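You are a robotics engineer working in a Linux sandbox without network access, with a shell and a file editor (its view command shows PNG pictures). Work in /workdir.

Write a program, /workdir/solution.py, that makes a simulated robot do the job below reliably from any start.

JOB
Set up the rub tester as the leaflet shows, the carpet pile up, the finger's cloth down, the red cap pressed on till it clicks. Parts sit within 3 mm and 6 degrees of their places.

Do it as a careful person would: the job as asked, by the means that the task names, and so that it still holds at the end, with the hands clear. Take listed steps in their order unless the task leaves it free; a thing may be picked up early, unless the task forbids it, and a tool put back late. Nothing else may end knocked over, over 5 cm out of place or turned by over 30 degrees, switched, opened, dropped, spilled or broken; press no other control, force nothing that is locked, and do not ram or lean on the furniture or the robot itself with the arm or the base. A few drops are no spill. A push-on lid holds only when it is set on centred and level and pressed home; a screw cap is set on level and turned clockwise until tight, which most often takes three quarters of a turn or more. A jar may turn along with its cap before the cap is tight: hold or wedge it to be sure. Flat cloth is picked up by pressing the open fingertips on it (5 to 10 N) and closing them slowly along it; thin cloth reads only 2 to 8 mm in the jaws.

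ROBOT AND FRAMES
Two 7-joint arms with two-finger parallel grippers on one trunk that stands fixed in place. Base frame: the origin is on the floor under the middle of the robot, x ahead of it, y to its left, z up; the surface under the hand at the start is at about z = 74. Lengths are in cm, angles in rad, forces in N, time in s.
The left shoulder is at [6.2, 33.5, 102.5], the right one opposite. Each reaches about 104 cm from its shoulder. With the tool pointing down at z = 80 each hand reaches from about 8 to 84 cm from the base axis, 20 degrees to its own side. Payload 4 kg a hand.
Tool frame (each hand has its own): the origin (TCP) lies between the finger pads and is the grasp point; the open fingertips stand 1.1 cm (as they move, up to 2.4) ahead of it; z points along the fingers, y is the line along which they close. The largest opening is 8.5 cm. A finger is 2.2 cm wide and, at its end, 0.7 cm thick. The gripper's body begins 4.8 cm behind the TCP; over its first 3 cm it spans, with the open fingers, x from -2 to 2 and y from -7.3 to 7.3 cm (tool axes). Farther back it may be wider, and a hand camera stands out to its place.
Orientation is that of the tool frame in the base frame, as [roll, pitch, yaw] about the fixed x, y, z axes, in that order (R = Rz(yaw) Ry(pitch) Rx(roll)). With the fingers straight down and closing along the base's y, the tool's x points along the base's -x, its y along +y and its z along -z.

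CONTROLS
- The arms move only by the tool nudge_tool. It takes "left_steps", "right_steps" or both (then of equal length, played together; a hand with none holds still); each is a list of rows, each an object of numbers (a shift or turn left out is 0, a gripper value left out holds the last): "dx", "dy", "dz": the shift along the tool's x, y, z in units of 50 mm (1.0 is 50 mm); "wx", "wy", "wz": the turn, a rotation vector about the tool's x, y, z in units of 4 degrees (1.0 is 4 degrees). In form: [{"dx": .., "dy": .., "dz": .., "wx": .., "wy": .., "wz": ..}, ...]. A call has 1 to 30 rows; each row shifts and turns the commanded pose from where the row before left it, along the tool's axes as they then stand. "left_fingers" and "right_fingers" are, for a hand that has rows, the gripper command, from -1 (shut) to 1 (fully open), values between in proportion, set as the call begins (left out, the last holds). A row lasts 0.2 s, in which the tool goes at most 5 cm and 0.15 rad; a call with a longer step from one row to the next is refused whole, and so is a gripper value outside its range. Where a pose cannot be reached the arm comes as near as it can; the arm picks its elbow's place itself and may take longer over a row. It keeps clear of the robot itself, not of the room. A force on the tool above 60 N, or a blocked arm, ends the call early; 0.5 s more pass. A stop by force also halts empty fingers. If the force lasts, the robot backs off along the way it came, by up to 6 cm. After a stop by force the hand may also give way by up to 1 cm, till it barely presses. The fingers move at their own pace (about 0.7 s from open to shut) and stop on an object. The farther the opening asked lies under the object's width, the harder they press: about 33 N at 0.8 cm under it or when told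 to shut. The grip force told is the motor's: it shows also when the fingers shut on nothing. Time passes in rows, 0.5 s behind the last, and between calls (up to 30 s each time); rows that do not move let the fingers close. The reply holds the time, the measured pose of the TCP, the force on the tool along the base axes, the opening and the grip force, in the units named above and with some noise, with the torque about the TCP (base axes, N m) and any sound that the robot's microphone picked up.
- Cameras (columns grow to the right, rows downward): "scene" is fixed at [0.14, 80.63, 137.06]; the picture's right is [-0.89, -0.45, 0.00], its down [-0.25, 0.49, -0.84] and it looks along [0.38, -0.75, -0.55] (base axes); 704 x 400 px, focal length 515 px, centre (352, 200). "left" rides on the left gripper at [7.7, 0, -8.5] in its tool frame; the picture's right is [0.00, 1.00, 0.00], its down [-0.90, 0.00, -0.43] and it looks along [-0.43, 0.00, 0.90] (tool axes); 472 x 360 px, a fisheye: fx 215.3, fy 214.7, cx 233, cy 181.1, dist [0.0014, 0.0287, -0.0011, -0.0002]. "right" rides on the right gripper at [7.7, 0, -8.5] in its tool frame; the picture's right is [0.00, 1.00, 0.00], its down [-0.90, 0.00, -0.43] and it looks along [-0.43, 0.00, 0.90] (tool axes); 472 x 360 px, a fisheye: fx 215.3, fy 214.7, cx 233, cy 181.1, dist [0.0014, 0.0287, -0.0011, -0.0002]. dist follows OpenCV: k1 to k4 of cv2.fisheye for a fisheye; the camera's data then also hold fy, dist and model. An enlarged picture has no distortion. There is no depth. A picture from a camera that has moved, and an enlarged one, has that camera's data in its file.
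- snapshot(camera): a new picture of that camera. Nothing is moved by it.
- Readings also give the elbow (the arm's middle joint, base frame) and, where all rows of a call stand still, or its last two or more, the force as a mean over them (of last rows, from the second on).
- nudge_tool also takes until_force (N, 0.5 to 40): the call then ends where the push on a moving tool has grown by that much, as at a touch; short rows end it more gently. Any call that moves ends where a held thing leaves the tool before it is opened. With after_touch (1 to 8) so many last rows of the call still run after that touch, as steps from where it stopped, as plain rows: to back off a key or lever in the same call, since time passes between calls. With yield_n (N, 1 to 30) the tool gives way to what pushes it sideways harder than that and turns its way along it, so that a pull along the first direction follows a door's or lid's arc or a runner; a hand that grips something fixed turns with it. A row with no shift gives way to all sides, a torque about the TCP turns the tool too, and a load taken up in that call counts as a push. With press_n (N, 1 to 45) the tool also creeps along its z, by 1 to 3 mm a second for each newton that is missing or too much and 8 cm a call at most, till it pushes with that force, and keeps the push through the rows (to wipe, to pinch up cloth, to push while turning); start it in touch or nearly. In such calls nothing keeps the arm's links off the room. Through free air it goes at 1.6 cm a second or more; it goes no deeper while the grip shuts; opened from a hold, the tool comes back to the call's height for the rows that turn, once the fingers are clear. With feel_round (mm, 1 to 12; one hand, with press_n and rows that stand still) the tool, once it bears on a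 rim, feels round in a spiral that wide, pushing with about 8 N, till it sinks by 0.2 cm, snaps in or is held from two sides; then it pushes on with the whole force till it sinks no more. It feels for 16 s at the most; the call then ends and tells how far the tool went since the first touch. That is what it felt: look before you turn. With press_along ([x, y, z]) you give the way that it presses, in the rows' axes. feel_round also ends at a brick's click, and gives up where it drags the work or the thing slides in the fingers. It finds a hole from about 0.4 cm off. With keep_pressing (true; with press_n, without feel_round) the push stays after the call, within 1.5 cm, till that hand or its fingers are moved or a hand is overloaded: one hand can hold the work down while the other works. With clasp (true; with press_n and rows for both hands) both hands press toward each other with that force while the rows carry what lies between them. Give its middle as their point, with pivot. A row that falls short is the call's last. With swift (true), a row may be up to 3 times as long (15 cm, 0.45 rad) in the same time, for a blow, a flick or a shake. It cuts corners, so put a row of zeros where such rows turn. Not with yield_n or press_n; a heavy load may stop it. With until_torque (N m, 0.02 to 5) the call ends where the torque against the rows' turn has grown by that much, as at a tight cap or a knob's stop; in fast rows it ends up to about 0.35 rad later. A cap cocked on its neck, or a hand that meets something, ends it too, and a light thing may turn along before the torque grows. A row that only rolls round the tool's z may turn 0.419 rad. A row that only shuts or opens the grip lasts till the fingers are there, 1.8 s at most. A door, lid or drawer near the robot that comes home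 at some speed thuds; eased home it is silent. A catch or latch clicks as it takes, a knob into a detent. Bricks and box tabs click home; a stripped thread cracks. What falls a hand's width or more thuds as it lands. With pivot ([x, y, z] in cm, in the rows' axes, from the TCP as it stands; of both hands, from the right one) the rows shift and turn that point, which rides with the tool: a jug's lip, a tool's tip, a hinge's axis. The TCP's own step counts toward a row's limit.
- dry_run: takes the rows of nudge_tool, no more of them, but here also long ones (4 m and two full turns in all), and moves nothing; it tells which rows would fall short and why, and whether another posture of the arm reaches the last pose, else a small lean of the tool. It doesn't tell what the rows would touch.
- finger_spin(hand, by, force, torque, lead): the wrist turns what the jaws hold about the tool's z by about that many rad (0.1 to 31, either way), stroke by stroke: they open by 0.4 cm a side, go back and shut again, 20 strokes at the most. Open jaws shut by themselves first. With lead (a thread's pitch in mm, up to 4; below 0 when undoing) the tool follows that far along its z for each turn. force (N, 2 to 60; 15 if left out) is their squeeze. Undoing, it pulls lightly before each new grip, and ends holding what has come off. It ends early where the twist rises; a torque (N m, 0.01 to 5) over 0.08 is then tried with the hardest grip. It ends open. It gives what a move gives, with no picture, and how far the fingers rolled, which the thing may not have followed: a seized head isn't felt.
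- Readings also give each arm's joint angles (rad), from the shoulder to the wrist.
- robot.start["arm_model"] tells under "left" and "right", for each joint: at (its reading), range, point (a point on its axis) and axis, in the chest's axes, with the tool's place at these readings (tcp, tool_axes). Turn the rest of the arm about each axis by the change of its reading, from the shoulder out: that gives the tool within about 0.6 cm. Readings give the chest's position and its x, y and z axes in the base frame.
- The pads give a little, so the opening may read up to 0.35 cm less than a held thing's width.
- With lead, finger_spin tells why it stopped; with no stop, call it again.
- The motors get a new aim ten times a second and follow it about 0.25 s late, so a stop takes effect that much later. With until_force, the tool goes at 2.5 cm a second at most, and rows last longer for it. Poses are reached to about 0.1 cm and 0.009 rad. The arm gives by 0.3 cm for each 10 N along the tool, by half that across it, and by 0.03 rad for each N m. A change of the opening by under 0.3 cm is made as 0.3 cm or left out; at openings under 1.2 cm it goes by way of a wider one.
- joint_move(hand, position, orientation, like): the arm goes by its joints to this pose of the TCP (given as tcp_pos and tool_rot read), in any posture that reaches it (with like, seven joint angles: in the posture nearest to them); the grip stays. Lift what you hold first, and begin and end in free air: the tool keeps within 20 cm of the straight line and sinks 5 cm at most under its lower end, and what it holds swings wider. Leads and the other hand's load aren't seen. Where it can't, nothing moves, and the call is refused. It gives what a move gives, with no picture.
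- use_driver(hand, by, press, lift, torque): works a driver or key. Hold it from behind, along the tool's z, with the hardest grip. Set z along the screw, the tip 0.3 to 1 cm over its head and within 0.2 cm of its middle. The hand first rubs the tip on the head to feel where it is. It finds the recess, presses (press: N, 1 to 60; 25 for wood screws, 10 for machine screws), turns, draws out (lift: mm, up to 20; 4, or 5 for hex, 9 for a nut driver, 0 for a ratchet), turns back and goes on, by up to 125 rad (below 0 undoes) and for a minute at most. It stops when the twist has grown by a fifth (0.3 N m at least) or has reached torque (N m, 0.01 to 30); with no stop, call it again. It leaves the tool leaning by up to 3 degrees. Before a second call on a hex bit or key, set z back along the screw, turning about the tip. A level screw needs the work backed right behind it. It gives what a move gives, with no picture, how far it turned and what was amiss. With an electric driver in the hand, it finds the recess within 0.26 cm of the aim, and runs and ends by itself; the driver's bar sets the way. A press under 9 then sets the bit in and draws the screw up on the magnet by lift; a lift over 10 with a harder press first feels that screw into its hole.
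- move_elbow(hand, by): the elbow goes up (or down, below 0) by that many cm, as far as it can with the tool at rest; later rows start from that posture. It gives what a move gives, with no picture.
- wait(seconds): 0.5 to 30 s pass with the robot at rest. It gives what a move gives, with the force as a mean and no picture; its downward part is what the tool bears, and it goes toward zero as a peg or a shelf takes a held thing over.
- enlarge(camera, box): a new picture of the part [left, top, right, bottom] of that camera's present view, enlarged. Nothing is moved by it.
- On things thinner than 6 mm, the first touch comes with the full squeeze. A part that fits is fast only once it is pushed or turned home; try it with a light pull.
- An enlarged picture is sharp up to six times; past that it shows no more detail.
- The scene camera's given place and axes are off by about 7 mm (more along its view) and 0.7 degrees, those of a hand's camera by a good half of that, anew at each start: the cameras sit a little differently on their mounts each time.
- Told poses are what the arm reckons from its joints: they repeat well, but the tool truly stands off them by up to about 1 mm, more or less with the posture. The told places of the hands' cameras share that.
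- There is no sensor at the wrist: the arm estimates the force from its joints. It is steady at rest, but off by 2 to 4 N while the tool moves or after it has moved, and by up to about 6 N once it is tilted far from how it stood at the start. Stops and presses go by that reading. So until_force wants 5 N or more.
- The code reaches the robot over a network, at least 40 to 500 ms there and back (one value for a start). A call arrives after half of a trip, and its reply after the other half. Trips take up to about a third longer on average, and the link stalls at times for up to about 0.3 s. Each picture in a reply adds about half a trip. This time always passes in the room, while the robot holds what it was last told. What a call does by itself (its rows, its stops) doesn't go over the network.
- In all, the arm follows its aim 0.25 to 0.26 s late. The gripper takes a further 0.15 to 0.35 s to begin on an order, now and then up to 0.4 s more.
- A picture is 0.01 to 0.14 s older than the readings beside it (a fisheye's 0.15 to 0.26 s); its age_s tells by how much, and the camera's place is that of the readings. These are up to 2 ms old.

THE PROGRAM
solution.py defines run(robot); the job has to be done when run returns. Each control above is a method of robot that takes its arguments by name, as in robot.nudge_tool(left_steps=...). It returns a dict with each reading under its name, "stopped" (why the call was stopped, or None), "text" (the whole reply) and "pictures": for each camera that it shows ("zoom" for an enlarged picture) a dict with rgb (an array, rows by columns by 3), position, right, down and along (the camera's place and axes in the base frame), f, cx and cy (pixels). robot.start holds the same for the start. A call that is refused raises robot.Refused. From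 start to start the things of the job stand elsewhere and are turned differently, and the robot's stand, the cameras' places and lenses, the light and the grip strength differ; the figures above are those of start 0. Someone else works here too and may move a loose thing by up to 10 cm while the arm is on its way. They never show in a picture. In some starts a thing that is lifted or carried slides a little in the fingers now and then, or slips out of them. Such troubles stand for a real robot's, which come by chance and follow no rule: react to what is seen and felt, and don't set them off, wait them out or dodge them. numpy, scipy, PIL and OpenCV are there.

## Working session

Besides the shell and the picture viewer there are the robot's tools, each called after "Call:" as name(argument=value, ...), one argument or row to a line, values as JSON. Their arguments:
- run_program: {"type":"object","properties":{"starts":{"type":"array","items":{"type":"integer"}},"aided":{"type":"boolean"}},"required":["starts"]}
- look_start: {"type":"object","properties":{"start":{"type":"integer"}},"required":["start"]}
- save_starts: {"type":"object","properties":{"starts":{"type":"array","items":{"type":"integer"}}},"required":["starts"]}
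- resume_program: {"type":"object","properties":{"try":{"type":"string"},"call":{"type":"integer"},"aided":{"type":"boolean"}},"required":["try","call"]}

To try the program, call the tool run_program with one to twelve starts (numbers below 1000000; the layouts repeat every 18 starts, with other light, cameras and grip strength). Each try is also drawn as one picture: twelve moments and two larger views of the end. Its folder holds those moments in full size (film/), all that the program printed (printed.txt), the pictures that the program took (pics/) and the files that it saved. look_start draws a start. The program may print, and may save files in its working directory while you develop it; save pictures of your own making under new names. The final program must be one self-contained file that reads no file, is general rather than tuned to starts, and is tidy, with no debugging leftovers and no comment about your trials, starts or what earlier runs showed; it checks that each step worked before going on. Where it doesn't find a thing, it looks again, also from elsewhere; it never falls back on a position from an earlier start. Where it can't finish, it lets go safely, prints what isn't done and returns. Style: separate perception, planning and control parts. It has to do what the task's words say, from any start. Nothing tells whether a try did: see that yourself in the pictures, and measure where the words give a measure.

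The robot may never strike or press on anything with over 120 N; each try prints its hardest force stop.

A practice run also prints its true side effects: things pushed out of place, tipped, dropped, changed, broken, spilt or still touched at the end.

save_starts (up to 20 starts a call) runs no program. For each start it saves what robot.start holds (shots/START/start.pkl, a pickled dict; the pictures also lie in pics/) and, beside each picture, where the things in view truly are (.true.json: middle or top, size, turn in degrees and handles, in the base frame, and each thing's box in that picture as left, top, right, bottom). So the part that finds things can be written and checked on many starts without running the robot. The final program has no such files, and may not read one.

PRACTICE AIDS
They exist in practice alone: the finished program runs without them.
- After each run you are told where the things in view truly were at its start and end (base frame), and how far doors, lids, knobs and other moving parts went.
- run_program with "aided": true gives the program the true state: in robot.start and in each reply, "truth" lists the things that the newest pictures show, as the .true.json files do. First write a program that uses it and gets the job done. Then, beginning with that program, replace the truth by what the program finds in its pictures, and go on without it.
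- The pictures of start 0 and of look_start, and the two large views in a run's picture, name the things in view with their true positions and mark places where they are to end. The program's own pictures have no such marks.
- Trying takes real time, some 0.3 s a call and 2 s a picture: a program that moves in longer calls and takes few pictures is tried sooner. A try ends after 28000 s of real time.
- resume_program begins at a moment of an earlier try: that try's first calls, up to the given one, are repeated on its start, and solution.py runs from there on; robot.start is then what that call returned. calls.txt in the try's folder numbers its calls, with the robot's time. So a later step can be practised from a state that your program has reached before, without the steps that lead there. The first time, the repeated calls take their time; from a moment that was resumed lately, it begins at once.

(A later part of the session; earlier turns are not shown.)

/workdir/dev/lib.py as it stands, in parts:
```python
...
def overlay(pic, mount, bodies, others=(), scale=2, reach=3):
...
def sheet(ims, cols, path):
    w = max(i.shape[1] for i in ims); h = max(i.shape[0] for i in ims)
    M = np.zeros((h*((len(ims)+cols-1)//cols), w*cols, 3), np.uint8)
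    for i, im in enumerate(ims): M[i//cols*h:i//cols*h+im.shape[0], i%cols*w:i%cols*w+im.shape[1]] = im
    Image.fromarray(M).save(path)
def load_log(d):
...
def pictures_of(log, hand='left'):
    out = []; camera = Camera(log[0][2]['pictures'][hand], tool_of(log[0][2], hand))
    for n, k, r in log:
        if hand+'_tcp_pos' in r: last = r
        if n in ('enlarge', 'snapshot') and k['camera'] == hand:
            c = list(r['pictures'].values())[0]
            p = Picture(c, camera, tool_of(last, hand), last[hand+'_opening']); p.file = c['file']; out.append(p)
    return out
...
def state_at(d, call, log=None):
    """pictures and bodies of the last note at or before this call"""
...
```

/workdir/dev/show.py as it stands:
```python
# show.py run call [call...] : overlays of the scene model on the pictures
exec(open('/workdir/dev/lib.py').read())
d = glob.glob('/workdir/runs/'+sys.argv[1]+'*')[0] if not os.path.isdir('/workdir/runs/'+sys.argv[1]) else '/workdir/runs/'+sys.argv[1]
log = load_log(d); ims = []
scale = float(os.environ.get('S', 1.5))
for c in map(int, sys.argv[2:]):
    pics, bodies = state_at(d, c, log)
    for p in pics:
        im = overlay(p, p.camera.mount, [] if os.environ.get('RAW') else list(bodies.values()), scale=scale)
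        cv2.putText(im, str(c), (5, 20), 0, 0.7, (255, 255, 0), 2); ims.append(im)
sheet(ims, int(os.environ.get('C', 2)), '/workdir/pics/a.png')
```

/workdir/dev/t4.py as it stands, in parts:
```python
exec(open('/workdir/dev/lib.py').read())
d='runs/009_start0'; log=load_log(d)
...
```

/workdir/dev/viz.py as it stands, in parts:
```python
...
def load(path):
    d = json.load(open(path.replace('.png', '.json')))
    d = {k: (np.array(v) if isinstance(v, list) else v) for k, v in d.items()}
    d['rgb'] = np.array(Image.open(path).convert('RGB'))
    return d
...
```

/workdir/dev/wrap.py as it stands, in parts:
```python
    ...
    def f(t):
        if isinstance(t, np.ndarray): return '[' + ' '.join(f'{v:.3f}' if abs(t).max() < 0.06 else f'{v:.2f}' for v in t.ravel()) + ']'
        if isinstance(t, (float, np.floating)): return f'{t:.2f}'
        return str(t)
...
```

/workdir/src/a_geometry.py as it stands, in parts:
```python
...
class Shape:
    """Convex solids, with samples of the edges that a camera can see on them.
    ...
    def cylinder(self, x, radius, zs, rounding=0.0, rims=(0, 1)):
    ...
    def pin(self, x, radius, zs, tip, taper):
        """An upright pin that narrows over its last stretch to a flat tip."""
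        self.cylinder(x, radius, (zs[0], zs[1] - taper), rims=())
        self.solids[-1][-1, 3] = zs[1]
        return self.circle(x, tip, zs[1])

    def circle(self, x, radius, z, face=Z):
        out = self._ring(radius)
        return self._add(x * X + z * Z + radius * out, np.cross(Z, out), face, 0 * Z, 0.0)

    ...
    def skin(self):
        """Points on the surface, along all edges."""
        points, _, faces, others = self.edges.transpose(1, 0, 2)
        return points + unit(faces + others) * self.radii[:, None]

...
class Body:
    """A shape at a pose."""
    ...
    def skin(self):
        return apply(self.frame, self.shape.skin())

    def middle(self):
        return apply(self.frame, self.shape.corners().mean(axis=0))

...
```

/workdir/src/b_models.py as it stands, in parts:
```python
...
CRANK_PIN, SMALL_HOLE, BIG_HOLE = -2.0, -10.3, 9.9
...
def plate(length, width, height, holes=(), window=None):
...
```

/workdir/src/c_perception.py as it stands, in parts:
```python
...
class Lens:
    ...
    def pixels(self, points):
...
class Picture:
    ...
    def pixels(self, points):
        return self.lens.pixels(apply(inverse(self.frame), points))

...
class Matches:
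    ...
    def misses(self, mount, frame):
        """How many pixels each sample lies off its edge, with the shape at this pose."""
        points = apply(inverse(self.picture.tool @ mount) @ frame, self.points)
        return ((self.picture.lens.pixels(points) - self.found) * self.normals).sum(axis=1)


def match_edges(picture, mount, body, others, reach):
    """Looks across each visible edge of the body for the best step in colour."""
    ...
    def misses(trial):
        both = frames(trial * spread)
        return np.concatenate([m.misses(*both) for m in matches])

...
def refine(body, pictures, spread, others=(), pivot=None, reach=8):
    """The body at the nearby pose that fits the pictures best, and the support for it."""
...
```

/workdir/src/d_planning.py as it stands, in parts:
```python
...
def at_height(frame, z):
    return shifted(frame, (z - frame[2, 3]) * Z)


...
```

Call:
run_program(
  starts=[1,2,3,4],
)

```text
start 1: the program ran to its end; ended at 426 s after 363 calls; force stops 0; side effects: none; picture: runs/010_start1/film.png
truly, at the start (base frame, cm): purple carpet specimen middle [44.2, -1.6, 74.5], turned 149.0 degrees; hold-down frame middle [43.1, 13.4, 74.4], turned -24.0 degrees; crank block middle [47.8, 43.7, 76.1], turned -102.0 degrees; rubbing arm middle [36.4, 39.8, 74.5], turned 97.0 degrees; rubbing finger middle [49.5, 26.8, 77.8], turned -114.0 degrees; blue ring weight middle [58.9, 41.3, 75.1], turned 72.0 degrees; red retaining cap middle [36.3, 24.8, 75.2], turned -177.0 degrees; green tube plug middle [33.6, -20.3, 74.7], turned 179.0 degrees; green tube plug middle [41.6, -20.3, 74.7], turned 179.0 degrees; yellow tube plug middle [49.6, -20.3, 74.7], turned 179.0 degrees
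truly, at the end (base frame, cm): purple carpet specimen middle [58.6, 11.5, 77.5], turned -90.0 degrees; hold-down frame middle [58.6, 11.6, 78.4], turned 90.0 degrees; crank block middle [58.5, 32.5, 81.1], turned -93.0 degrees; rubbing arm middle [58.5, 24.0, 81.1], turned -91.0 degrees; rubbing finger middle [58.3, 14.1, 81.8], turned -71.0 degrees; blue ring weight middle [58.4, 14.1, 84.3], turned 70.0 degrees; red retaining cap middle [58.6, 34.3, 83.0], turned -159.0 degrees; leaflet middle [81.5, 17.4, 87.3], turned -90.0 degrees; blue tube plug middle [37.6, -38.3, 74.7], turned 179.0 degrees; blue tube plug middle [45.6, -38.3, 74.7], turned 179.0 degrees; green tube plug middle [33.6, -20.3, 74.7], turned 179.0 degrees; green tube plug middle [41.6, -20.3, 74.7], turned 179.0 degrees; yellow tube plug middle [49.6, -20.3, 74.7], turned 179.0 degrees

start 2: the program ran to its end; ended at 195 s after 146 calls; force stops 0; side effects: none; picture: runs/010_start2/film.png
truly, at the start (base frame, cm): purple carpet specimen middle [56.7, -9.4, 74.5], turned -65.0 degrees; hold-down frame middle [43.4, -1.9, 74.4], turned 93.0 degrees; crank block middle [47.6, 40.3, 76.1], turned 69.0 degrees; rubbing arm middle [41.0, 32.4, 74.5], turned -96.0 degrees; rubbing finger middle [46.9, 19.2, 77.8], turned -72.0 degrees; blue ring weight middle [56.2, 38.3, 75.1], turned -59.0 degrees; red retaining cap middle [39.2, 15.3, 75.2], turned -124.0 degrees; green tube plug middle [38.6, -25.3, 74.7], turned 179.0 degrees; green tube plug middle [46.6, -25.3, 74.7], turned 179.0 degrees; yellow tube plug middle [54.6, -25.3, 74.7], turned 179.0 degrees
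truly, at the end (base frame, cm): purple carpet specimen middle [63.5, 5.9, 77.8], turned -89.0 degrees; hold-down frame middle [54.6, 3.2, 74.4], turned 93.0 degrees; crank block middle [47.6, 40.3, 76.1], turned 69.0 degrees; rubbing arm middle [41.0, 32.4, 74.5], turned -96.0 degrees; rubbing finger middle [46.9, 19.2, 77.8], turned -72.0 degrees; blue ring weight middle [56.2, 38.3, 75.1], turned -59.0 degrees; red retaining cap middle [39.2, 15.3, 75.2], turned -124.0 degrees; green tube plug middle [46.6, -25.3, 74.7], turned 179.0 degrees; green tube plug middle [38.6, -25.3, 74.7], turned 179.0 degrees; yellow tube plug middle [54.6, -25.3, 74.7], turned 179.0 degrees; blue tube plug middle [42.6, -43.3, 74.7], turned 179.0 degrees; blue tube plug middle [50.6, -43.3, 74.7], turned 179.0 degrees
Not done: frame

start 3: the program ran to its end; ended at 478 s after 350 calls; force stops 0; side effects: none; picture: runs/010_start3/film.png
truly, at the start (base frame, cm): purple carpet specimen middle [54.1, -3.0, 74.5], turned -16.0 degrees; hold-down frame middle [39.5, 14.2, 74.4], turned -7.0 degrees; crank block middle [40.7, 43.5, 76.1], turned -26.0 degrees; rubbing arm middle [32.3, 32.9, 74.5], turned -89.0 degrees; rubbing finger middle [41.7, 21.3, 77.8], turned -89.0 degrees; blue ring weight middle [57.7, 52.1, 75.1], turned 71.0 degrees; red retaining cap middle [45.7, 22.3, 75.2], turned -153.0 degrees; green tube plug middle [33.6, -15.3, 74.7], turned 179.0 degrees; green tube plug middle [41.6, -15.3, 74.7], turned 179.0 degrees; yellow tube plug middle [49.6, -15.3, 74.7], turned 179.0 degrees; blue tube plug middle [37.6, -33.3, 74.7], turned 179.0 degrees; blue tube plug middle [45.6, -33.3, 74.7], turned 179.0 degrees
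truly, at the end (base frame, cm): purple carpet specimen middle [58.6, 16.4, 77.5], turned 90.0 degrees; hold-down frame middle [58.5, 16.4, 78.4], turned 90.0 degrees; crank block middle [58.5, 37.5, 81.1], turned -90.0 degrees; rubbing arm middle [58.6, 29.0, 81.1], turned -90.0 degrees; rubbing finger middle [41.7, 21.3, 77.8], turned -89.0 degrees; blue ring weight middle [57.7, 52.1, 75.1], turned 71.0 degrees; red retaining cap middle [48.8, 19.0, 75.2], turned 151.0 degrees; green tube plug middle [41.6, -15.3, 74.7], turned 179.0 degrees; yellow tube plug middle [49.6, -15.3, 74.7], turned 179.0 degrees; green tube plug middle [33.6, -15.3, 74.7], turned 179.0 degrees; blue tube plug middle [45.6, -33.3, 74.7], turned 179.0 degrees; blue tube plug middle [37.6, -33.3, 74.7], turned 179.0 degrees
Not done: cap

start 4: the program ran to its end; ended at 490 s after 337 calls; force stops 0; side effects: none; picture: runs/010_start4/film.png
truly, at the start (base frame, cm): purple carpet specimen middle [38.2, 11.8, 74.5], turned 116.0 degrees; hold-down frame middle [40.8, -8.5, 74.4], turned -154.0 degrees; crank block middle [53.4, 38.2, 76.1], turned -78.0 degrees; rubbing arm middle [32.1, 45.1, 74.5], turned 79.0 degrees; rubbing finger middle [38.4, 26.5, 77.8], turned -103.0 degrees; blue ring weight middle [28.9, 14.9, 75.1], turned -89.0 degrees; red retaining cap middle [29.1, 5.6, 75.2], turned 109.0 degrees; green tube plug middle [36.6, -25.3, 74.7], turned 179.0 degrees; yellow tube plug middle [44.6, -25.3, 74.7], turned 179.0 degrees; green tube plug middle [28.6, -25.3, 74.7], turned 179.0 degrees; leaflet middle [75.8, 3.3, 87.3], turned -87.0 degrees
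truly, at the end (base frame, cm): purple carpet specimen middle [53.3, 5.9, 77.8], turned 88.0 degrees; hold-down frame middle [53.5, 6.5, 78.7], turned -90.0 degrees; crank block middle [53.5, 27.5, 81.1], turned -91.0 degrees; rubbing arm middle [53.4, 19.0, 81.1], turned -90.0 degrees; rubbing finger middle [53.4, 9.2, 82.0], turned -118.0 degrees; blue ring weight middle [53.4, 9.1, 84.5], turned -73.0 degrees; red retaining cap middle [53.6, 29.3, 82.9], turned 156.0 degrees; leaflet middle [75.8, 3.3, 87.3], turned -87.0 degrees; blue tube plug middle [32.6, -43.3, 74.7], turned 179.0 degrees; blue tube plug middle [40.6, -43.3, 74.7], turned 179.0 degrees; green tube plug middle [36.6, -25.3, 74.7], turned 179.0 degrees; green tube plug middle [28.6, -25.3, 74.7], turned 179.0 degrees; yellow tube plug middle [44.6, -25.3, 74.7], turned 179.0 degrees
```

```bash
cd /workdir; cat runs/010_start1/notes.txt | grep -v '  tester' | tail -n +9; for i in 2 3 4; do echo == $i; grep -E 'SETBACK|TEXT|in place|down|calibr' runs/010_start$i/notes.txt; done
```

```text
#30 plan carpet [-0.00 0.00 2.29] 7.20 -0.06
#34 check carpet 0.99 [44.18 -1.56 73.94] 0.04
#38 check carpet 0.87 [44.14 -1.51 73.93] 0.06
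#50 grip 5.00 [-0.036 0.013 0.025] [1.40 -1.10 0.10]
#57 held carpet 0.93 [0.056 -0.030 -0.045] [0.001 0.007 0.001] 5.00
#61 held carpet 0.89 [-0.003 -0.001 -0.052] [-0.000 -0.003 -0.001] 5.00
#68 aligned [0.04 0.03 0.89] [-0.20 -0.90 -0.40]
#71 down True [0.03 0.02 0.14] [0.60 -0.50 1.10]
#73 held carpet 0.95 [-0.014 0.009 0.005] [0.000 0.011 0.001] 5.00
#81   carrier carpet 0.92 [20.53 0.03 3.01] [0.000 0.000 0.000]
#81 in place carpet True
#81 plan frame [-0.00 0.00 2.12] 8.00 -0.05
#85 check frame 0.98 [43.08 13.46 73.85] 0.10
#89 check frame 1.00 [43.06 13.48 73.91] 0.07
#101 grip 5.80 [0.02 -0.04 0.10] [0.00 -1.10 0.20]
#108 held frame 1.00 [0.024 -0.027 0.019] [-0.002 -0.004 0.002] 5.80
#112 held frame 1.00 [-0.001 0.000 -0.003] [-0.001 0.001 0.000] 5.80
#114 aligned [-0.02 -0.01 2.08] [-0.50 -0.50 -3.00]
#116 down True [0.04 0.02 -0.07] [0.30 -0.80 -1.20]
#118 held frame 1.00 [0.003 0.002 -0.007] [-0.002 0.001 -0.000] 5.80
#126   carrier frame 0.98 [20.47 0.03 3.98] [0.000 0.000 -0.003]
#126 in place frame True
#126 plan block [-0.00 0.00 2.60] 5.00 -0.11
#129 check block 0.93 [47.79 43.72 73.94] 0.08
#132 check block 0.93 [47.78 43.71 73.90] 0.05
#143 grip 2.80 [0.10 0.01 -0.00] [0.20 -1.20 1.30]
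#148 held block 0.97 [-0.012 -0.022 -0.023] [0.000 0.027 -0.002] 2.80
#151 held block 0.97 [0.019 -0.006 -0.007] [0.002 0.005 -0.000] 2.80
#158 aligned [-0.01 0.03 1.65] [0.70 -0.50 0.20]
#160 down True [0.045 -0.053 0.006] [-0.10 -0.70 1.00]
#161 held block 0.95 [0.016 0.005 -0.012] [0.000 0.028 -0.002] 2.80
#168   carrier block 0.89 [-0.38 0.04 5.00] [0.000 0.000 0.003]
#168 in place block True
#168 plan arm [-0.00 0.00 2.55] 5.20 0.03
#171 check arm 1.00 [36.44 39.79 73.88] 0.05
#175 check arm 0.99 [36.41 39.81 73.89] 0.06
#188 grip 3.00 [0.029 -0.047 0.020] [1.00 -1.30 -0.20]
#194 held arm 0.99 [0.038 -0.023 0.019] [-0.000 -0.005 0.003] 3.00
#194   carrier block 0.00 [-0.38 0.04 5.00] [0.000 0.000 0.003]
#198 held arm 0.99 [0.000 0.000 0.007] [-0.000 0.000 0.000] 3.00
#198   carrier block 0.00 [-0.38 0.04 5.00] [0.000 0.000 0.003]
#205 aligned [0.02 0.06 2.88] [0.00 -0.80 -2.40]
#207 down True [-0.031 -0.038 -0.023] [0.80 -0.30 1.10]
#209 held arm 1.00 [-0.007 0.004 -0.010] [-0.000 0.001 -0.000] 3.00
#209   carrier block 0.95 [-0.30 0.05 5.00] [0.000 0.000 0.000]
#217   carrier arm 1.00 [8.02 0.02 6.59] [0.000 0.000 -0.009]
#217 in place arm True
#217 plan cap [-0.00 0.00 3.02] 4.60 -0.13
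#221 check cap 0.76 [36.31 24.86 73.86] 0.11
#225 check cap 0.73 [36.28 24.78 73.86] 0.09
#236 grip 2.36 [0.013 -0.028 0.045] [1.00 -1.20 -0.40]
#242 held cap 1.00 [-0.14 -0.02 0.01] [-0.00 -0.19 -0.00] 2.36
#242   carrier arm 1.00 [8.01 0.02 6.58] [0.000 0.000 -0.006]
#246 held cap 1.00 [0.045 0.007 -0.053] [-0.000 -0.000 -0.003] 2.36
#246   carrier arm 0.99 [7.98 0.02 6.57] [0.000 0.000 -0.007]
#254 aligned [0.06 -0.06 1.92] [0.80 0.30 -0.10]
#256 down False [0.08 0.10 0.00] [-2.30 -0.50 12.60]
#257 held cap 1.00 [-0.14 -0.01 0.02] [-0.000 -0.014 -0.000] 2.36
#257   carrier arm 1.00 [7.99 0.03 6.57] [0.000 0.000 -0.007]
#264   carrier cap 1.00 [-2.33 0.13 7.59] [0.000 0.000 0.002]
#264 in place cap True
#264 plan finger [-0.00 0.00 6.35] 3.80 -0.10
#268 check finger 0.80 [49.46 26.79 73.97] 0.03
#272 check finger 0.82 [49.46 26.80 73.96] 0.02
#285 grip 1.60 [-0.029 0.052 0.050] [-0.20 -0.40 0.90]
#291 held finger 0.98 [-0.06 0.04 -0.17] [-0.016 -0.024 -0.011] 1.60
#291   carrier arm 1.00 [8.04 0.02 6.56] [0.000 0.000 -0.010]
#295 held finger 0.97 [-0.002 0.015 0.020] [-0.003 0.003 -0.002] 1.60
#295   carrier arm 1.00 [8.03 0.02 6.55] [0.000 0.000 -0.010]
#303 aligned [-0.00 0.00 3.96] [1.00 -0.50 -1.60]
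#305 down True [-0.08 -0.06 0.14] [0.80 -0.80 0.90]
#307 held finger 0.99 [0.013 0.025 0.004] [0.002 0.004 0.001] 1.60
#307   carrier arm 0.99 [8.09 0.02 6.54] [0.000 0.000 -0.016]
#315   carrier finger 1.00 [17.97 -0.22 4.00] [0.000 0.000 0.000]
#315 in place finger True
#315 plan weight [-0.00 0.00 2.48] 6.80 -0.12
#318 check weight 0.95 [58.89 41.26 73.90] 0.03
#321 check weight 0.92 [58.88 41.23 73.87] 0.04
#332 grip 4.60 [-0.021 0.020 -0.059] [0.30 -0.30 -0.70]
#338 held weight 0.97 [-0.021 -0.024 0.039] [-0.000 0.014 0.001] 4.60
#338   carrier finger 0.96 [17.97 -0.21 4.01] [0.000 0.000 0.001]
#342 held weight 0.96 [-0.006 -0.003 0.008] [-0.000 0.002 0.000] 4.60
#342   carrier finger 0.00 [17.97 -0.21 4.01] [0.000 0.000 0.001]
#349 aligned [0.03 0.05 2.69] [0.20 -0.50 -2.30]
#351 down True [0.13 -0.06 -0.05] [0.00 -0.80 -1.40]
#353 held weight 1.00 [0.006 -0.001 -0.001] [-0.000 -0.001 0.000] 4.60
#353   carrier finger 0.00 [17.97 -0.21 4.01] [0.000 0.000 0.001]
#361   carrier weight 0.99 [17.97 -0.12 9.18] [0.000 0.000 0.006]
#361 in place weight True
#363 cpu 28.39
== 2
#30 calibrated -0.80 0.97 [63.49 27.13 74.00] -89.93 [7.28 -0.13 -7.53]
#67 down True [-0.01 -0.03 0.57] [0.70 -0.30 3.60]
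#77 in place carpet True
#98 TEXT stopped in row 7 (left hand): the held thing left the tool; the commanded pose is now the measured one
#98 SETBACK frame stopped in row 7 (left hand): the held thing left the tool; the commanded pose is now the measured one [57.95 4.15 84.20]
#115 SETBACK frame no grasp on the frame [44.02 -14.00 98.95]
#131 SETBACK frame no grasp on the frame [44.06 -13.97 99.01]
== 3
#31 calibrated 0.37 0.97 [58.50 36.97 73.95] -90.08 [8.03 0.65 -8.91]
#65 down True [0.08 0.02 0.38] [1.40 0.00 0.30]
#75 in place carpet True
#114 down True [0.049 0.021 -0.009] [1.70 0.80 -3.60]
#123 in place frame True
#142 TEXT stopped in row 4 (left hand): the held thing left the tool; the commanded pose is now the measured one
#142 SETBACK block stopped in row 4 (left hand): the held thing left the tool; the commanded pose is now the measured one [40.62 43.50 84.44]
#176 TEXT stopped in row 4 (left hand): the held thing left the tool; the commanded pose is now the measured one
#176 SETBACK block stopped in row 4 (left hand): the held thing left the tool; the commanded pose is now the measured one [38.97 42.24 84.35]
#219 down True [0.039 -0.017 0.013] [1.40 -0.90 -0.50]
#227 in place block True
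#264 down False [0.07 -0.09 0.01] [-0.90 -1.70 7.70]
#274 in place arm True
#294 TEXT stopped in row 7 (left hand): the held thing left the tool; the commanded pose is now the measured one
#294 SETBACK cap stopped in row 7 (left hand): the held thing left the tool; the commanded pose is now the measured one [54.42 33.79 87.50]
#315 SETBACK cap the cap isn't where it was seen [48.62 19.23 87.17]
#334 SETBACK cap the cap isn't where it was seen [48.51 19.22 87.05]
== 4
#31 calibrated 0.07 0.95 [53.49 26.92 73.91] -90.07 [7.73 0.12 -7.90]
#66 down True [-0.14 0.04 0.88] [-2.50 -1.00 1.40]
#76 in place carpet True
#116 down True [-0.03 0.04 0.28] [-1.20 2.10 -2.20]
#126 in place frame True
#162 down True [0.02 0.02 0.06] [-2.00 -1.90 -0.20]
#170 in place block True
#203 down True [-0.034 -0.049 -0.021] [-3.90 -0.10 0.50]
#213 in place arm True
#240 TEXT heard: snap
#241 down False [0.05 0.05 -0.10] [-2.70 -0.10 9.10]
#249 in place cap True
#285 down True [0.10 0.05 0.19] [-0.50 0.50 2.10]
#295 in place finger True
#325 down True [0.02 0.02 0.16] [-2.10 -0.20 -2.40]
#335 in place weight True
```

```bash
cd /workdir && sed -n '10,20p' runs/010_start2/notes.txt; sed -n '10,22p' runs/010_start4/notes.txt; tail -12 runs/010_start3/notes.txt; grep -E "held (cap|block)|carrier cap" runs/010_start4/notes.txt; S=1 C=3 python3 dev/show.py 010_start4 34 38 58 62 68 76
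```

```text
#33 check carpet 1.00 [56.74 -9.32 74.02] 0.06
#37 check carpet 0.87 [56.72 -9.29 74.05] 0.05
#51 grip 5.00 [-0.09 0.00 0.02] [-0.70 -0.60 0.50]
#58 held carpet 0.91 [0.04 0.00 -0.13] [0.001 0.007 -0.001] 5.00
#58   tester 0.87 [-0.010 -0.024 -0.008]
#62 held carpet 0.94 [0.52 -0.00 -0.13] [-0.000 -0.039 0.004] 5.00
#62   tester 0.97 [0.036 0.008 0.007]
#64 aligned [0.01 -0.03 0.93] [0.00 1.40 4.40]
#67 down True [-0.01 -0.03 0.57] [0.70 -0.30 3.60]
#69 held carpet 0.96 [0.14 0.01 0.08] [0.000 -0.026 -0.002] 5.00
#69   tester 0.99 [-0.015 0.002 0.016]
#34 check carpet 0.95 [38.20 11.71 73.88] 0.05
#38 check carpet 0.88 [38.20 11.72 73.90] 0.02
#43 grip 4.99 [-0.004 0.015 -0.035] [-3.30 -1.40 -1.00]
#50 held carpet 0.93 [0.04 0.03 -0.11] [-0.000 0.006 -0.001] 4.99
#50   tester 0.84 [0.029 0.015 -0.016]
#55 held carpet 0.94 [0.61 0.05 -0.20] [0.001 -0.041 -0.018] 4.99
#55   tester 0.83 [-0.008 -0.005 -0.011]
#63 aligned [0.09 -0.01 0.81] [1.50 0.90 6.60]
#66 down True [-0.14 0.04 0.88] [-2.50 -1.00 1.40]
#68 held carpet 0.93 [0.42 -0.01 0.03] [0.000 -0.040 -0.001] 4.99
#68   tester 0.90 [-0.004 -0.001 -0.012]
#76   tester 0.94 [0.013 -0.000 0.007]
#76   carrier carpet 0.85 [20.33 -0.03 2.99] [0.000 0.000 0.001]
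#294 TEXT stopped in row 7 (left hand): the held thing left the tool; the commanded pose is now the measured one
#294 SETBACK cap stopped in row 7 (left hand): the held thing left the tool; the commanded pose is now the measured one [54.42 33.79 87.50]
#311 found cap 0.83 [48.58 19.23 74.01]
#311 plan cap [-0.00 0.00 3.02] 4.60 -0.11
#315 check cap 0.37 [49.07 19.09 74.01] 0.51
#315 SETBACK cap the cap isn't where it was seen [48.62 19.23 87.17]
#331 found cap 0.87 [48.56 19.23 73.99]
#331 plan cap [-0.00 0.00 3.02] 4.60 -0.11
#334 check cap 0.35 [49.04 19.08 73.99] 0.50
#334 SETBACK cap the cap isn't where it was seen [48.51 19.22 87.05]
#350 found cap 0.84 [48.54 19.19 73.99]
#350 cpu 35.86
#149 held block 0.99 [0.051 0.021 -0.026] [0.000 0.034 -0.000] 2.81
#153 held block 0.99 [-0.001 -0.007 -0.008] [0.002 -0.003 -0.000] 2.81
#163 held block 0.99 [0.11 0.00 -0.13] [-0.000 0.026 -0.002] 2.81
#229 held cap 1.00 [-0.13 0.02 -0.03] [0.00 -0.20 0.00] 2.37
#232 held cap 1.00 [0.016 0.007 -0.006] [-0.002 0.005 0.000] 2.37
#242 held cap 0.99 [-0.00 0.00 -0.46] [0.00 -0.19 0.00] 2.37
#249   carrier cap 1.00 [-2.35 0.11 7.59] [0.000 0.000 -0.001]
```

View /workdir/pics/a.png

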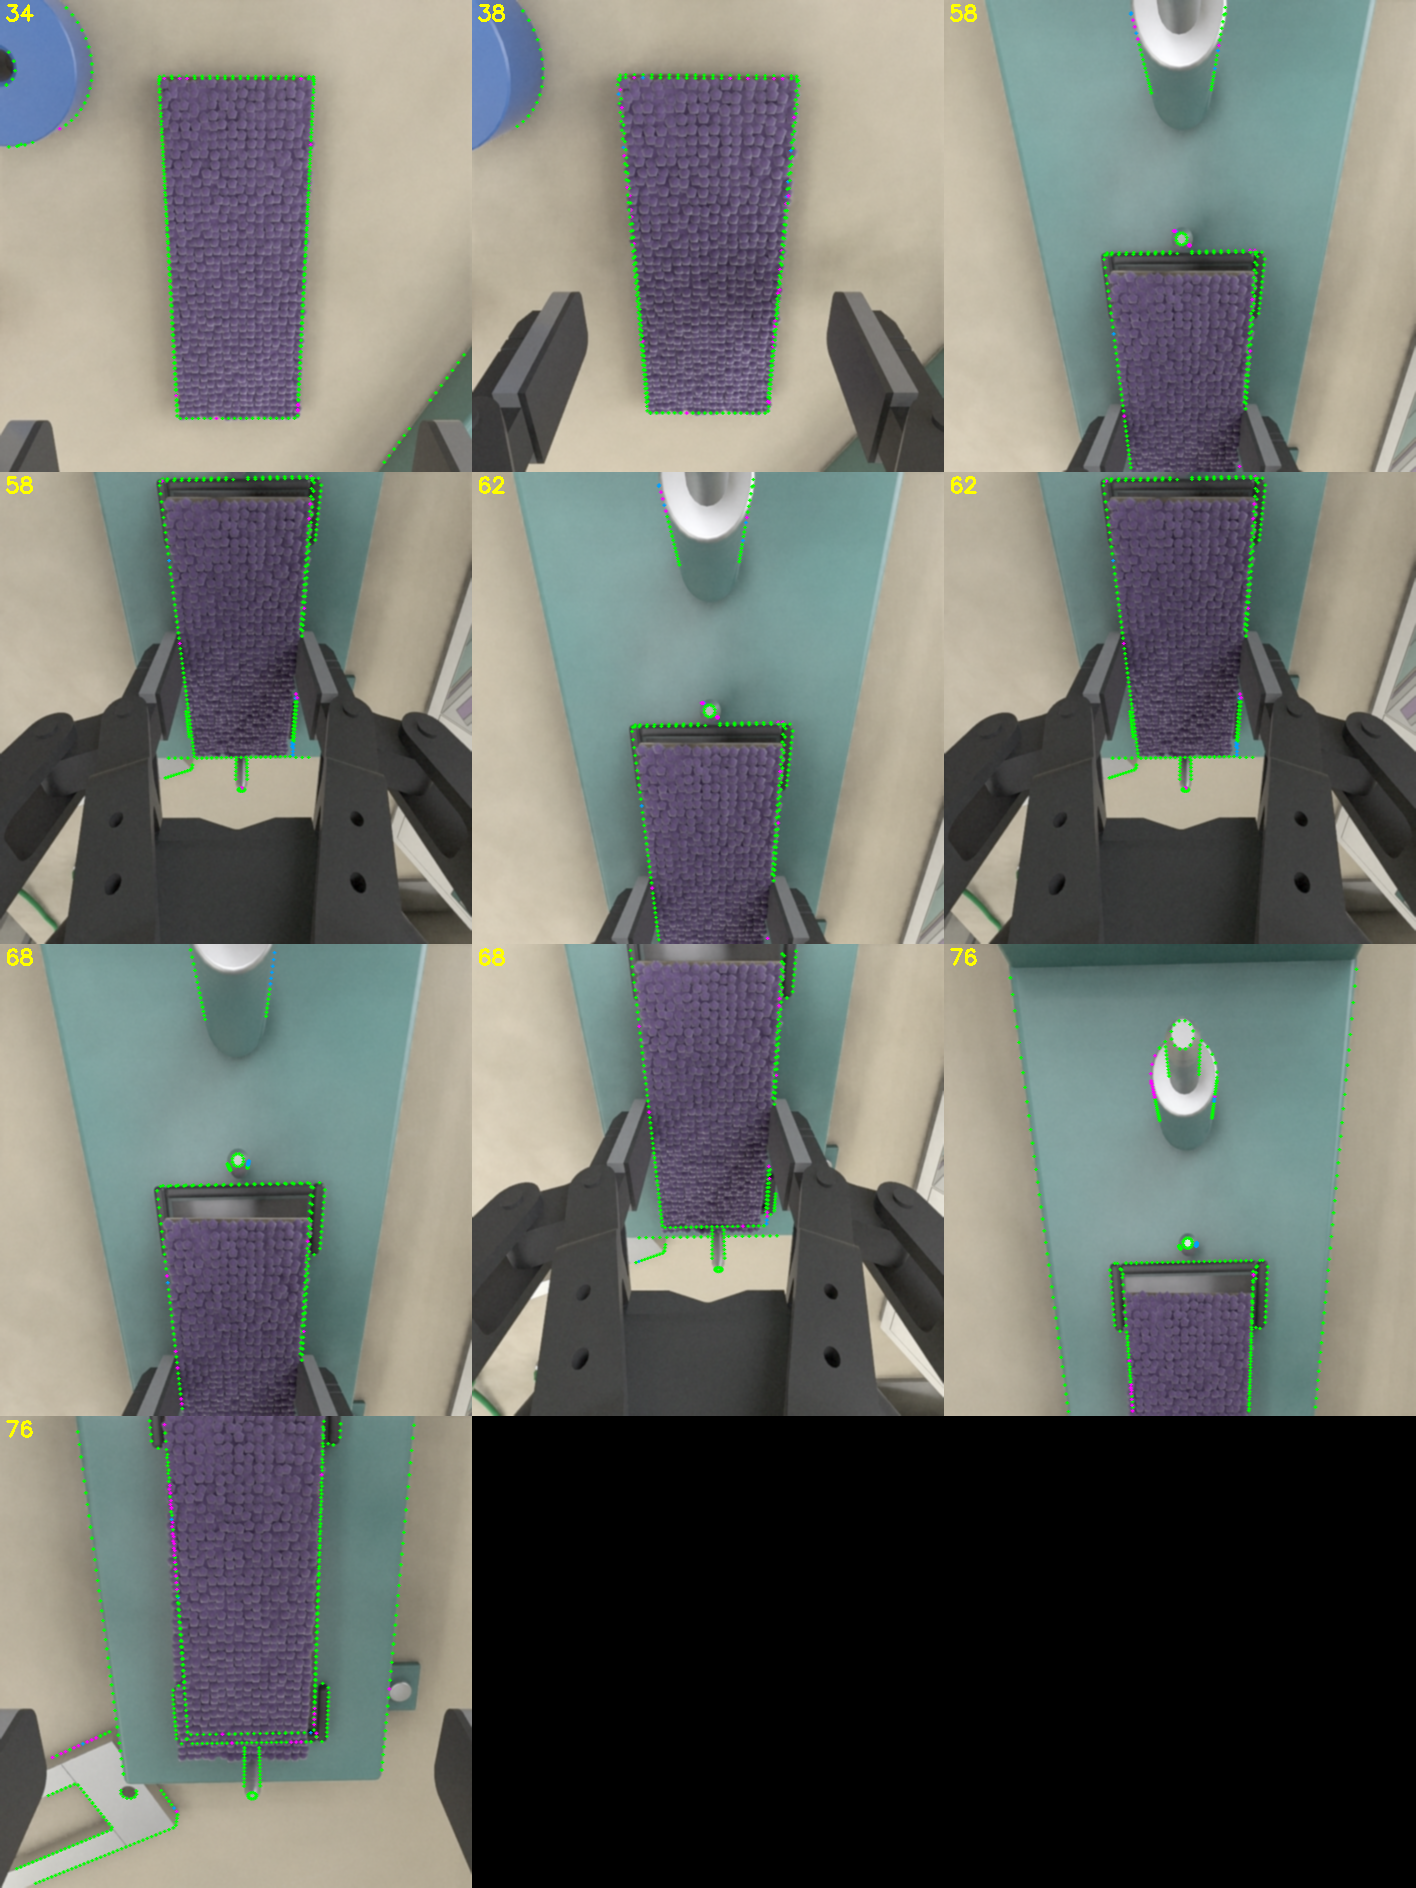

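```bash
cd /workdir && cat > dev/crop.py <<'E'
# crop.py part run:call ... : crops round a part, raw and with overlay
exec(open('/workdir/dev/lib.py').read())
name = sys.argv[1]; ims = []; logs = {}
for a in sys.argv[2:]:
    run, c = a.split(':'); d = '/workdir/runs/'+run
    if d not in logs: logs[d] = load_log(d)
    pics, bodies = state_at(d, int(c), logs[d])
    b = bodies[name]
    p = min(pics, key=lambda p: np.linalg.norm(p.pixels(b.middle())-236))
    px = p.pixels(b.skin()); mid = (px.min(0)+px.max(0))/2; half = np.ptp(px, axis=0).max()/2*1.35
    k = 170/half
    for bs in ([], list(bodies.values())):
        im = overlay(p, p.camera.mount, bs, scale=k)
        im = cv2.getRectSubPix(im, (340, 340), tuple(map(float, mid*k)))
        cv2.putText(im, a[-12:], (5, 15), 0, 0.5, (255, 255, 0), 1); ims.append(im)
sheet(ims, 4, '/workdir/pics/a.png')
E
python3 dev/crop.py cap 010_start1:221 010_start1:225 010_start1:242 010_start1:257 010_start1:264 010_start4:229 010_start4:242 010_start4:249 010_start3:315
```

```text
(no output)
```

View /workdir/pics/a.png

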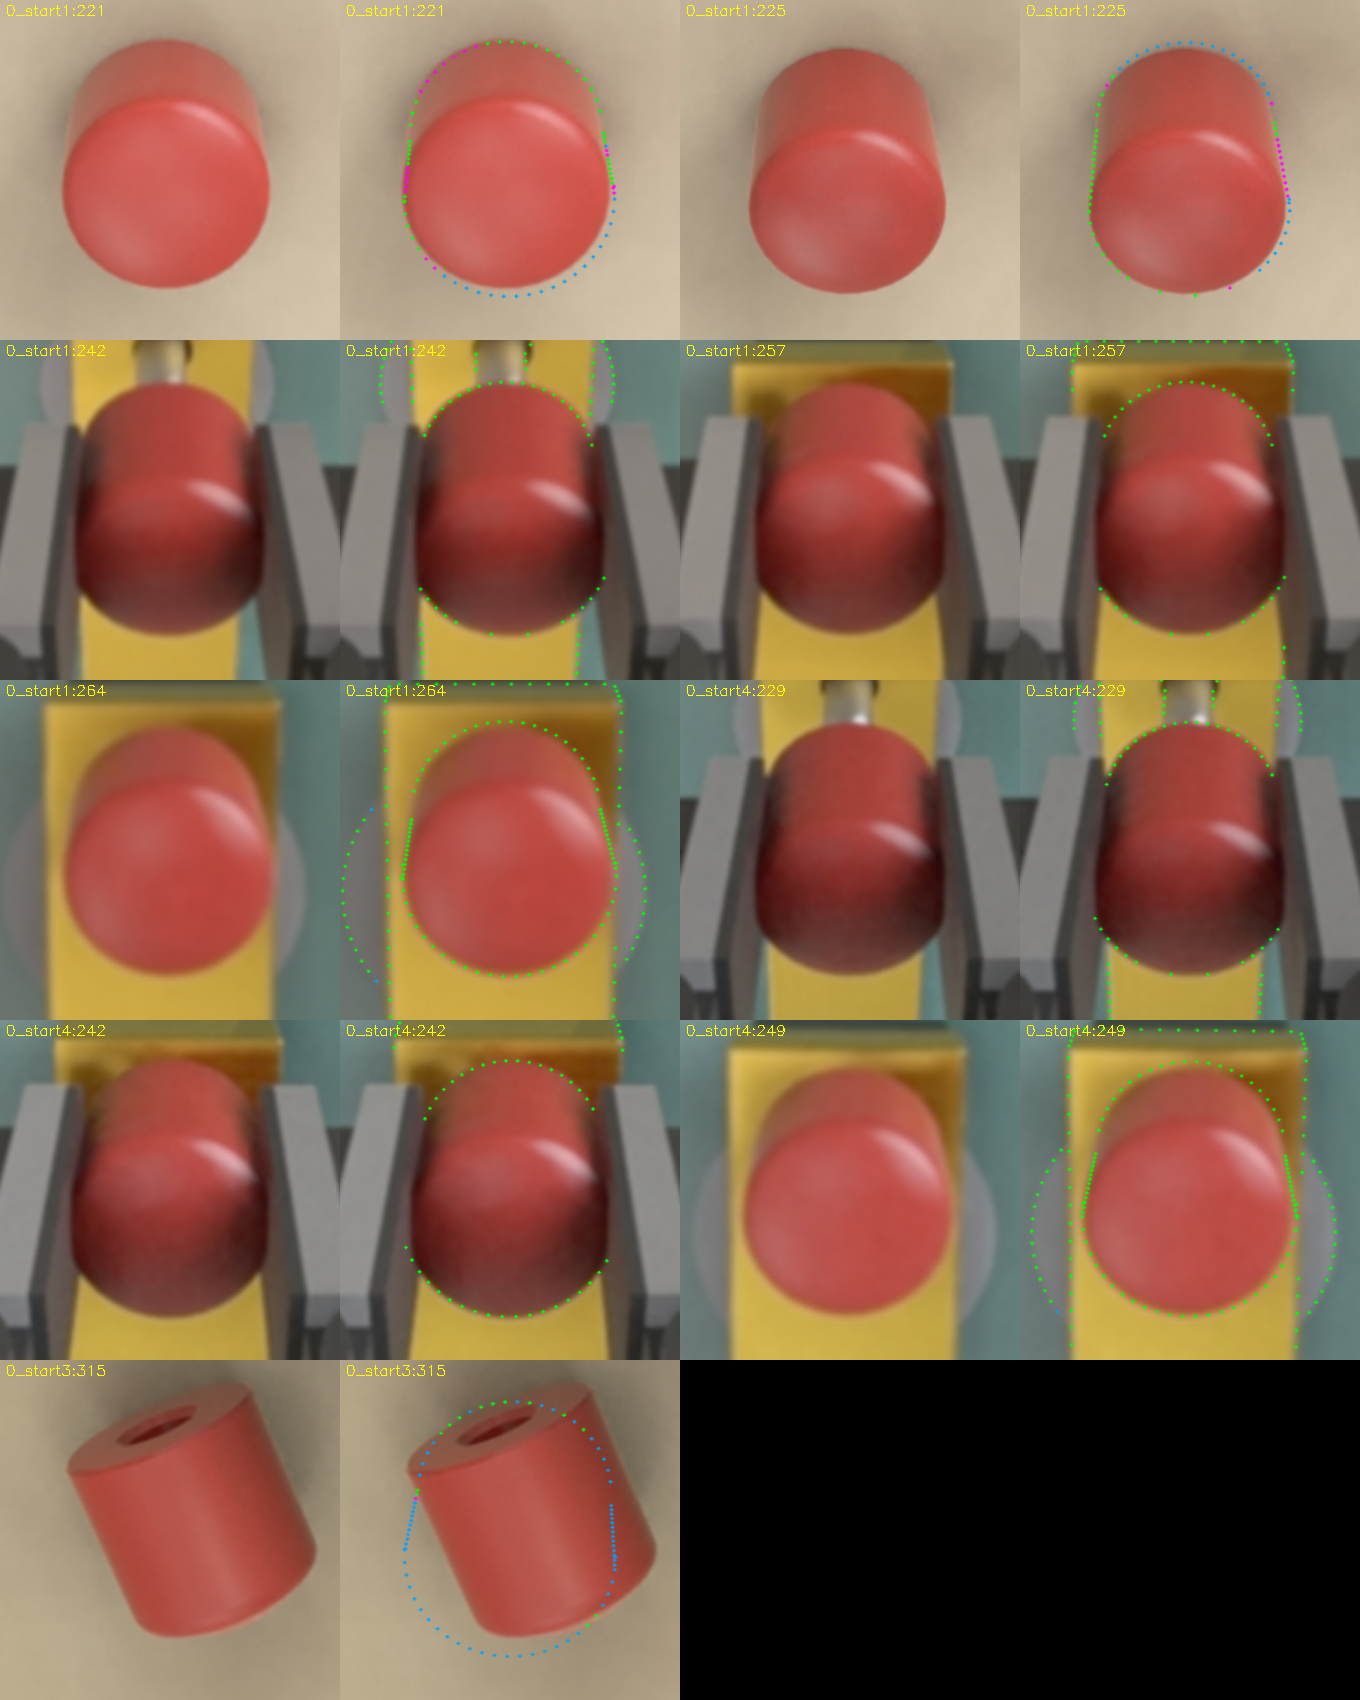

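```bash
cd /workdir && cat > dev/shapefit.py <<'E'
exec(open('/workdir/dev/lib.py').read())
from scipy.optimize import least_squares
runs = ['010_start1', '010_start3', '010_start4']
name = sys.argv[1]
def cyl(shape, r, zs, rt, rb=0.0):
    a = Shape(shape.step).cylinder(0, r, zs, rounding=rt, rims=(1,))
    b = Shape(shape.step).cylinder(0, r, zs, rounding=rb, rims=(0,))
    return a, b
makers = dict(
 cap=(lambda r, h, rt: (lambda s: (s.cylinder(0, r, (0, h), rounding=rt, rims=(1,)), s.cylinder(0, r, (0, 0.3), rims=(0,)))[0])(Shape(0.15, round=True)), [1.2, 2.3, 0.1]),
 weight=(lambda r, h, rt, rh: Shape(round=True).cylinder(0, r, (0, h), rounding=rt).circle(0, rh, h), [2.3, 2.2, 0.05, 0.58]),
 finger=(lambda r, h, rs, top: Shape(0.15, round=True).cylinder(0, r, (0, h), rims=(0,)).circle(0, r, h).pin(0, rs, (h, top), 0.25, 0.4), [0.8, 5.2, 0.4, 7.6]),
 block=(lambda l, w, h, r1, r2, top: plate(l, w, h, [(0.4, r1), (2.0, r2)]).pin(-2, 0.4, (h, top), 0.25, 0.4), [6, 2.8, 1.6, .58, .38, 4.2]),
 arm=(lambda l, w, h, r1, r2, s: plate(l, w, h, [(SMALL_HOLE, r1), (BIG_HOLE, r2)], ((0.3, 5.9), s)), [23.4, 3, 1, .48, .88, .48]),
 frame=(lambda l, w, h, r1, a, b: plate(l, w, h, [(-7.5, r1), (7.5, r1)], ((-a, a), b)), [16.8, 5.8, .9, .38, 5.6, 1.6]))
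make, v = makers[name]; v = np.array(v, float)
obs = []
for run in runs:
    d = '/workdir/runs/'+run; log = load_log(d)
    fs = pickle.load(open(d+'/fits.pkl', 'rb'))
    cs = [f['call'] for f in fs if f['what'] == 'check '+name][:2]
    if len(cs) < 2: continue
    pics = []
    for c in cs:
        p, b = state_at(d, c, log); pics += p
    allp = pictures_of(log)[:10]
    for p in allp: p.camera = pics[0].camera
    obs.append([pics+allp, at_height(b[name].frame, b['tester'].frame[2, 3]), [x for n, x in b.items() if n != name]])
def cost(v):
    sh = make(*v); tot = 0; n = 0; sup = []
    for o in obs:
        b, s = refine(Body(sh, o[1]), o[0], (.1, .1, 0, 0, 0, 0 if sh.round else .02), o[2], reach=5)
        for p in o[0][:2]:
            m = match_edges(p, p.camera.mount, b, o[2], 4); e = m.misses(p.camera.mount, b.frame)
            tot += (m.strength*np.minimum(e*e, 4)+(1-m.strength)*2).sum(); n += len(e)
        sup.append(round(s, 2))
    return tot/n, sup
best = cost(v); print(v, best)
for step in (0.06, 0.03, 0.015):
    for rep in range(2):
        for i in range(len(v)):
            for s in (step, -step):
                w = v.copy(); w[i] += s
                if w[i] < 0: continue
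                c = cost(w)
                if c[0] < best[0]: v, best = w, c; break
print(name, np.round(v, 3), best)
E
(python3 dev/shapefit.py cap; python3 dev/shapefit.py finger; python3 dev/shapefit.py arm) > /tmp/o1 2>&1 & (python3 dev/shapefit.py weight; python3 dev/shapefit.py block; python3 dev/shapefit.py frame) > /tmp/o2 2>&1; wait; cat /tmp/o1 /tmp/o2; python3 dev/crop.py finger 010_start1:268 010_start1:272 010_start1:295 010_start1:315
```

```text
[1.2 2.3 0.1] (np.float64(1.4395723031353225), [0.85, 0.86, 0.85])
cap [1.2   2.285 0.055] (np.float64(1.423246189747289), [0.82, 0.85, 0.85])
[0.8 5.2 0.4 7.6] (np.float64(0.7119050855631368), [0.87, 0.91])
finger [0.8  5.2  0.4  7.63] (np.float64(0.6860412238896465), [0.87, 0.91])
[23.4   3.    1.    0.48  0.88  0.48] (np.float64(0.47867873569814934), [0.97, 0.99, 0.97])
arm [23.325  2.955  1.     0.495  0.835  0.465] (np.float64(0.23244216955031144), [1.0, 1.0, 0.99])
[2.3  2.2  0.05 0.58] (np.float64(0.5144724716153813), [0.95, 0.96])
weight [2.3   2.215 0.05  0.595] (np.float64(0.42679695410036855), [0.94, 0.95])
[6.   2.8  1.6  0.58 0.38 4.2 ] (np.float64(1.0741903451153836), [0.93, 0.89, 0.91])
block [5.955 2.785 1.6   0.565 0.365 4.215] (np.float64(0.85710671435209), [0.93, 0.88, 0.9])
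[16.8   5.8   0.9   0.38  5.6   1.6 ] (np.float64(0.5153360278342265), [0.92, 0.97, 0.99])
frame [16.785  5.725  0.915  0.38   5.63   1.63 ] (np.float64(0.15470092924596107), [0.92, 0.96, 0.99])
```

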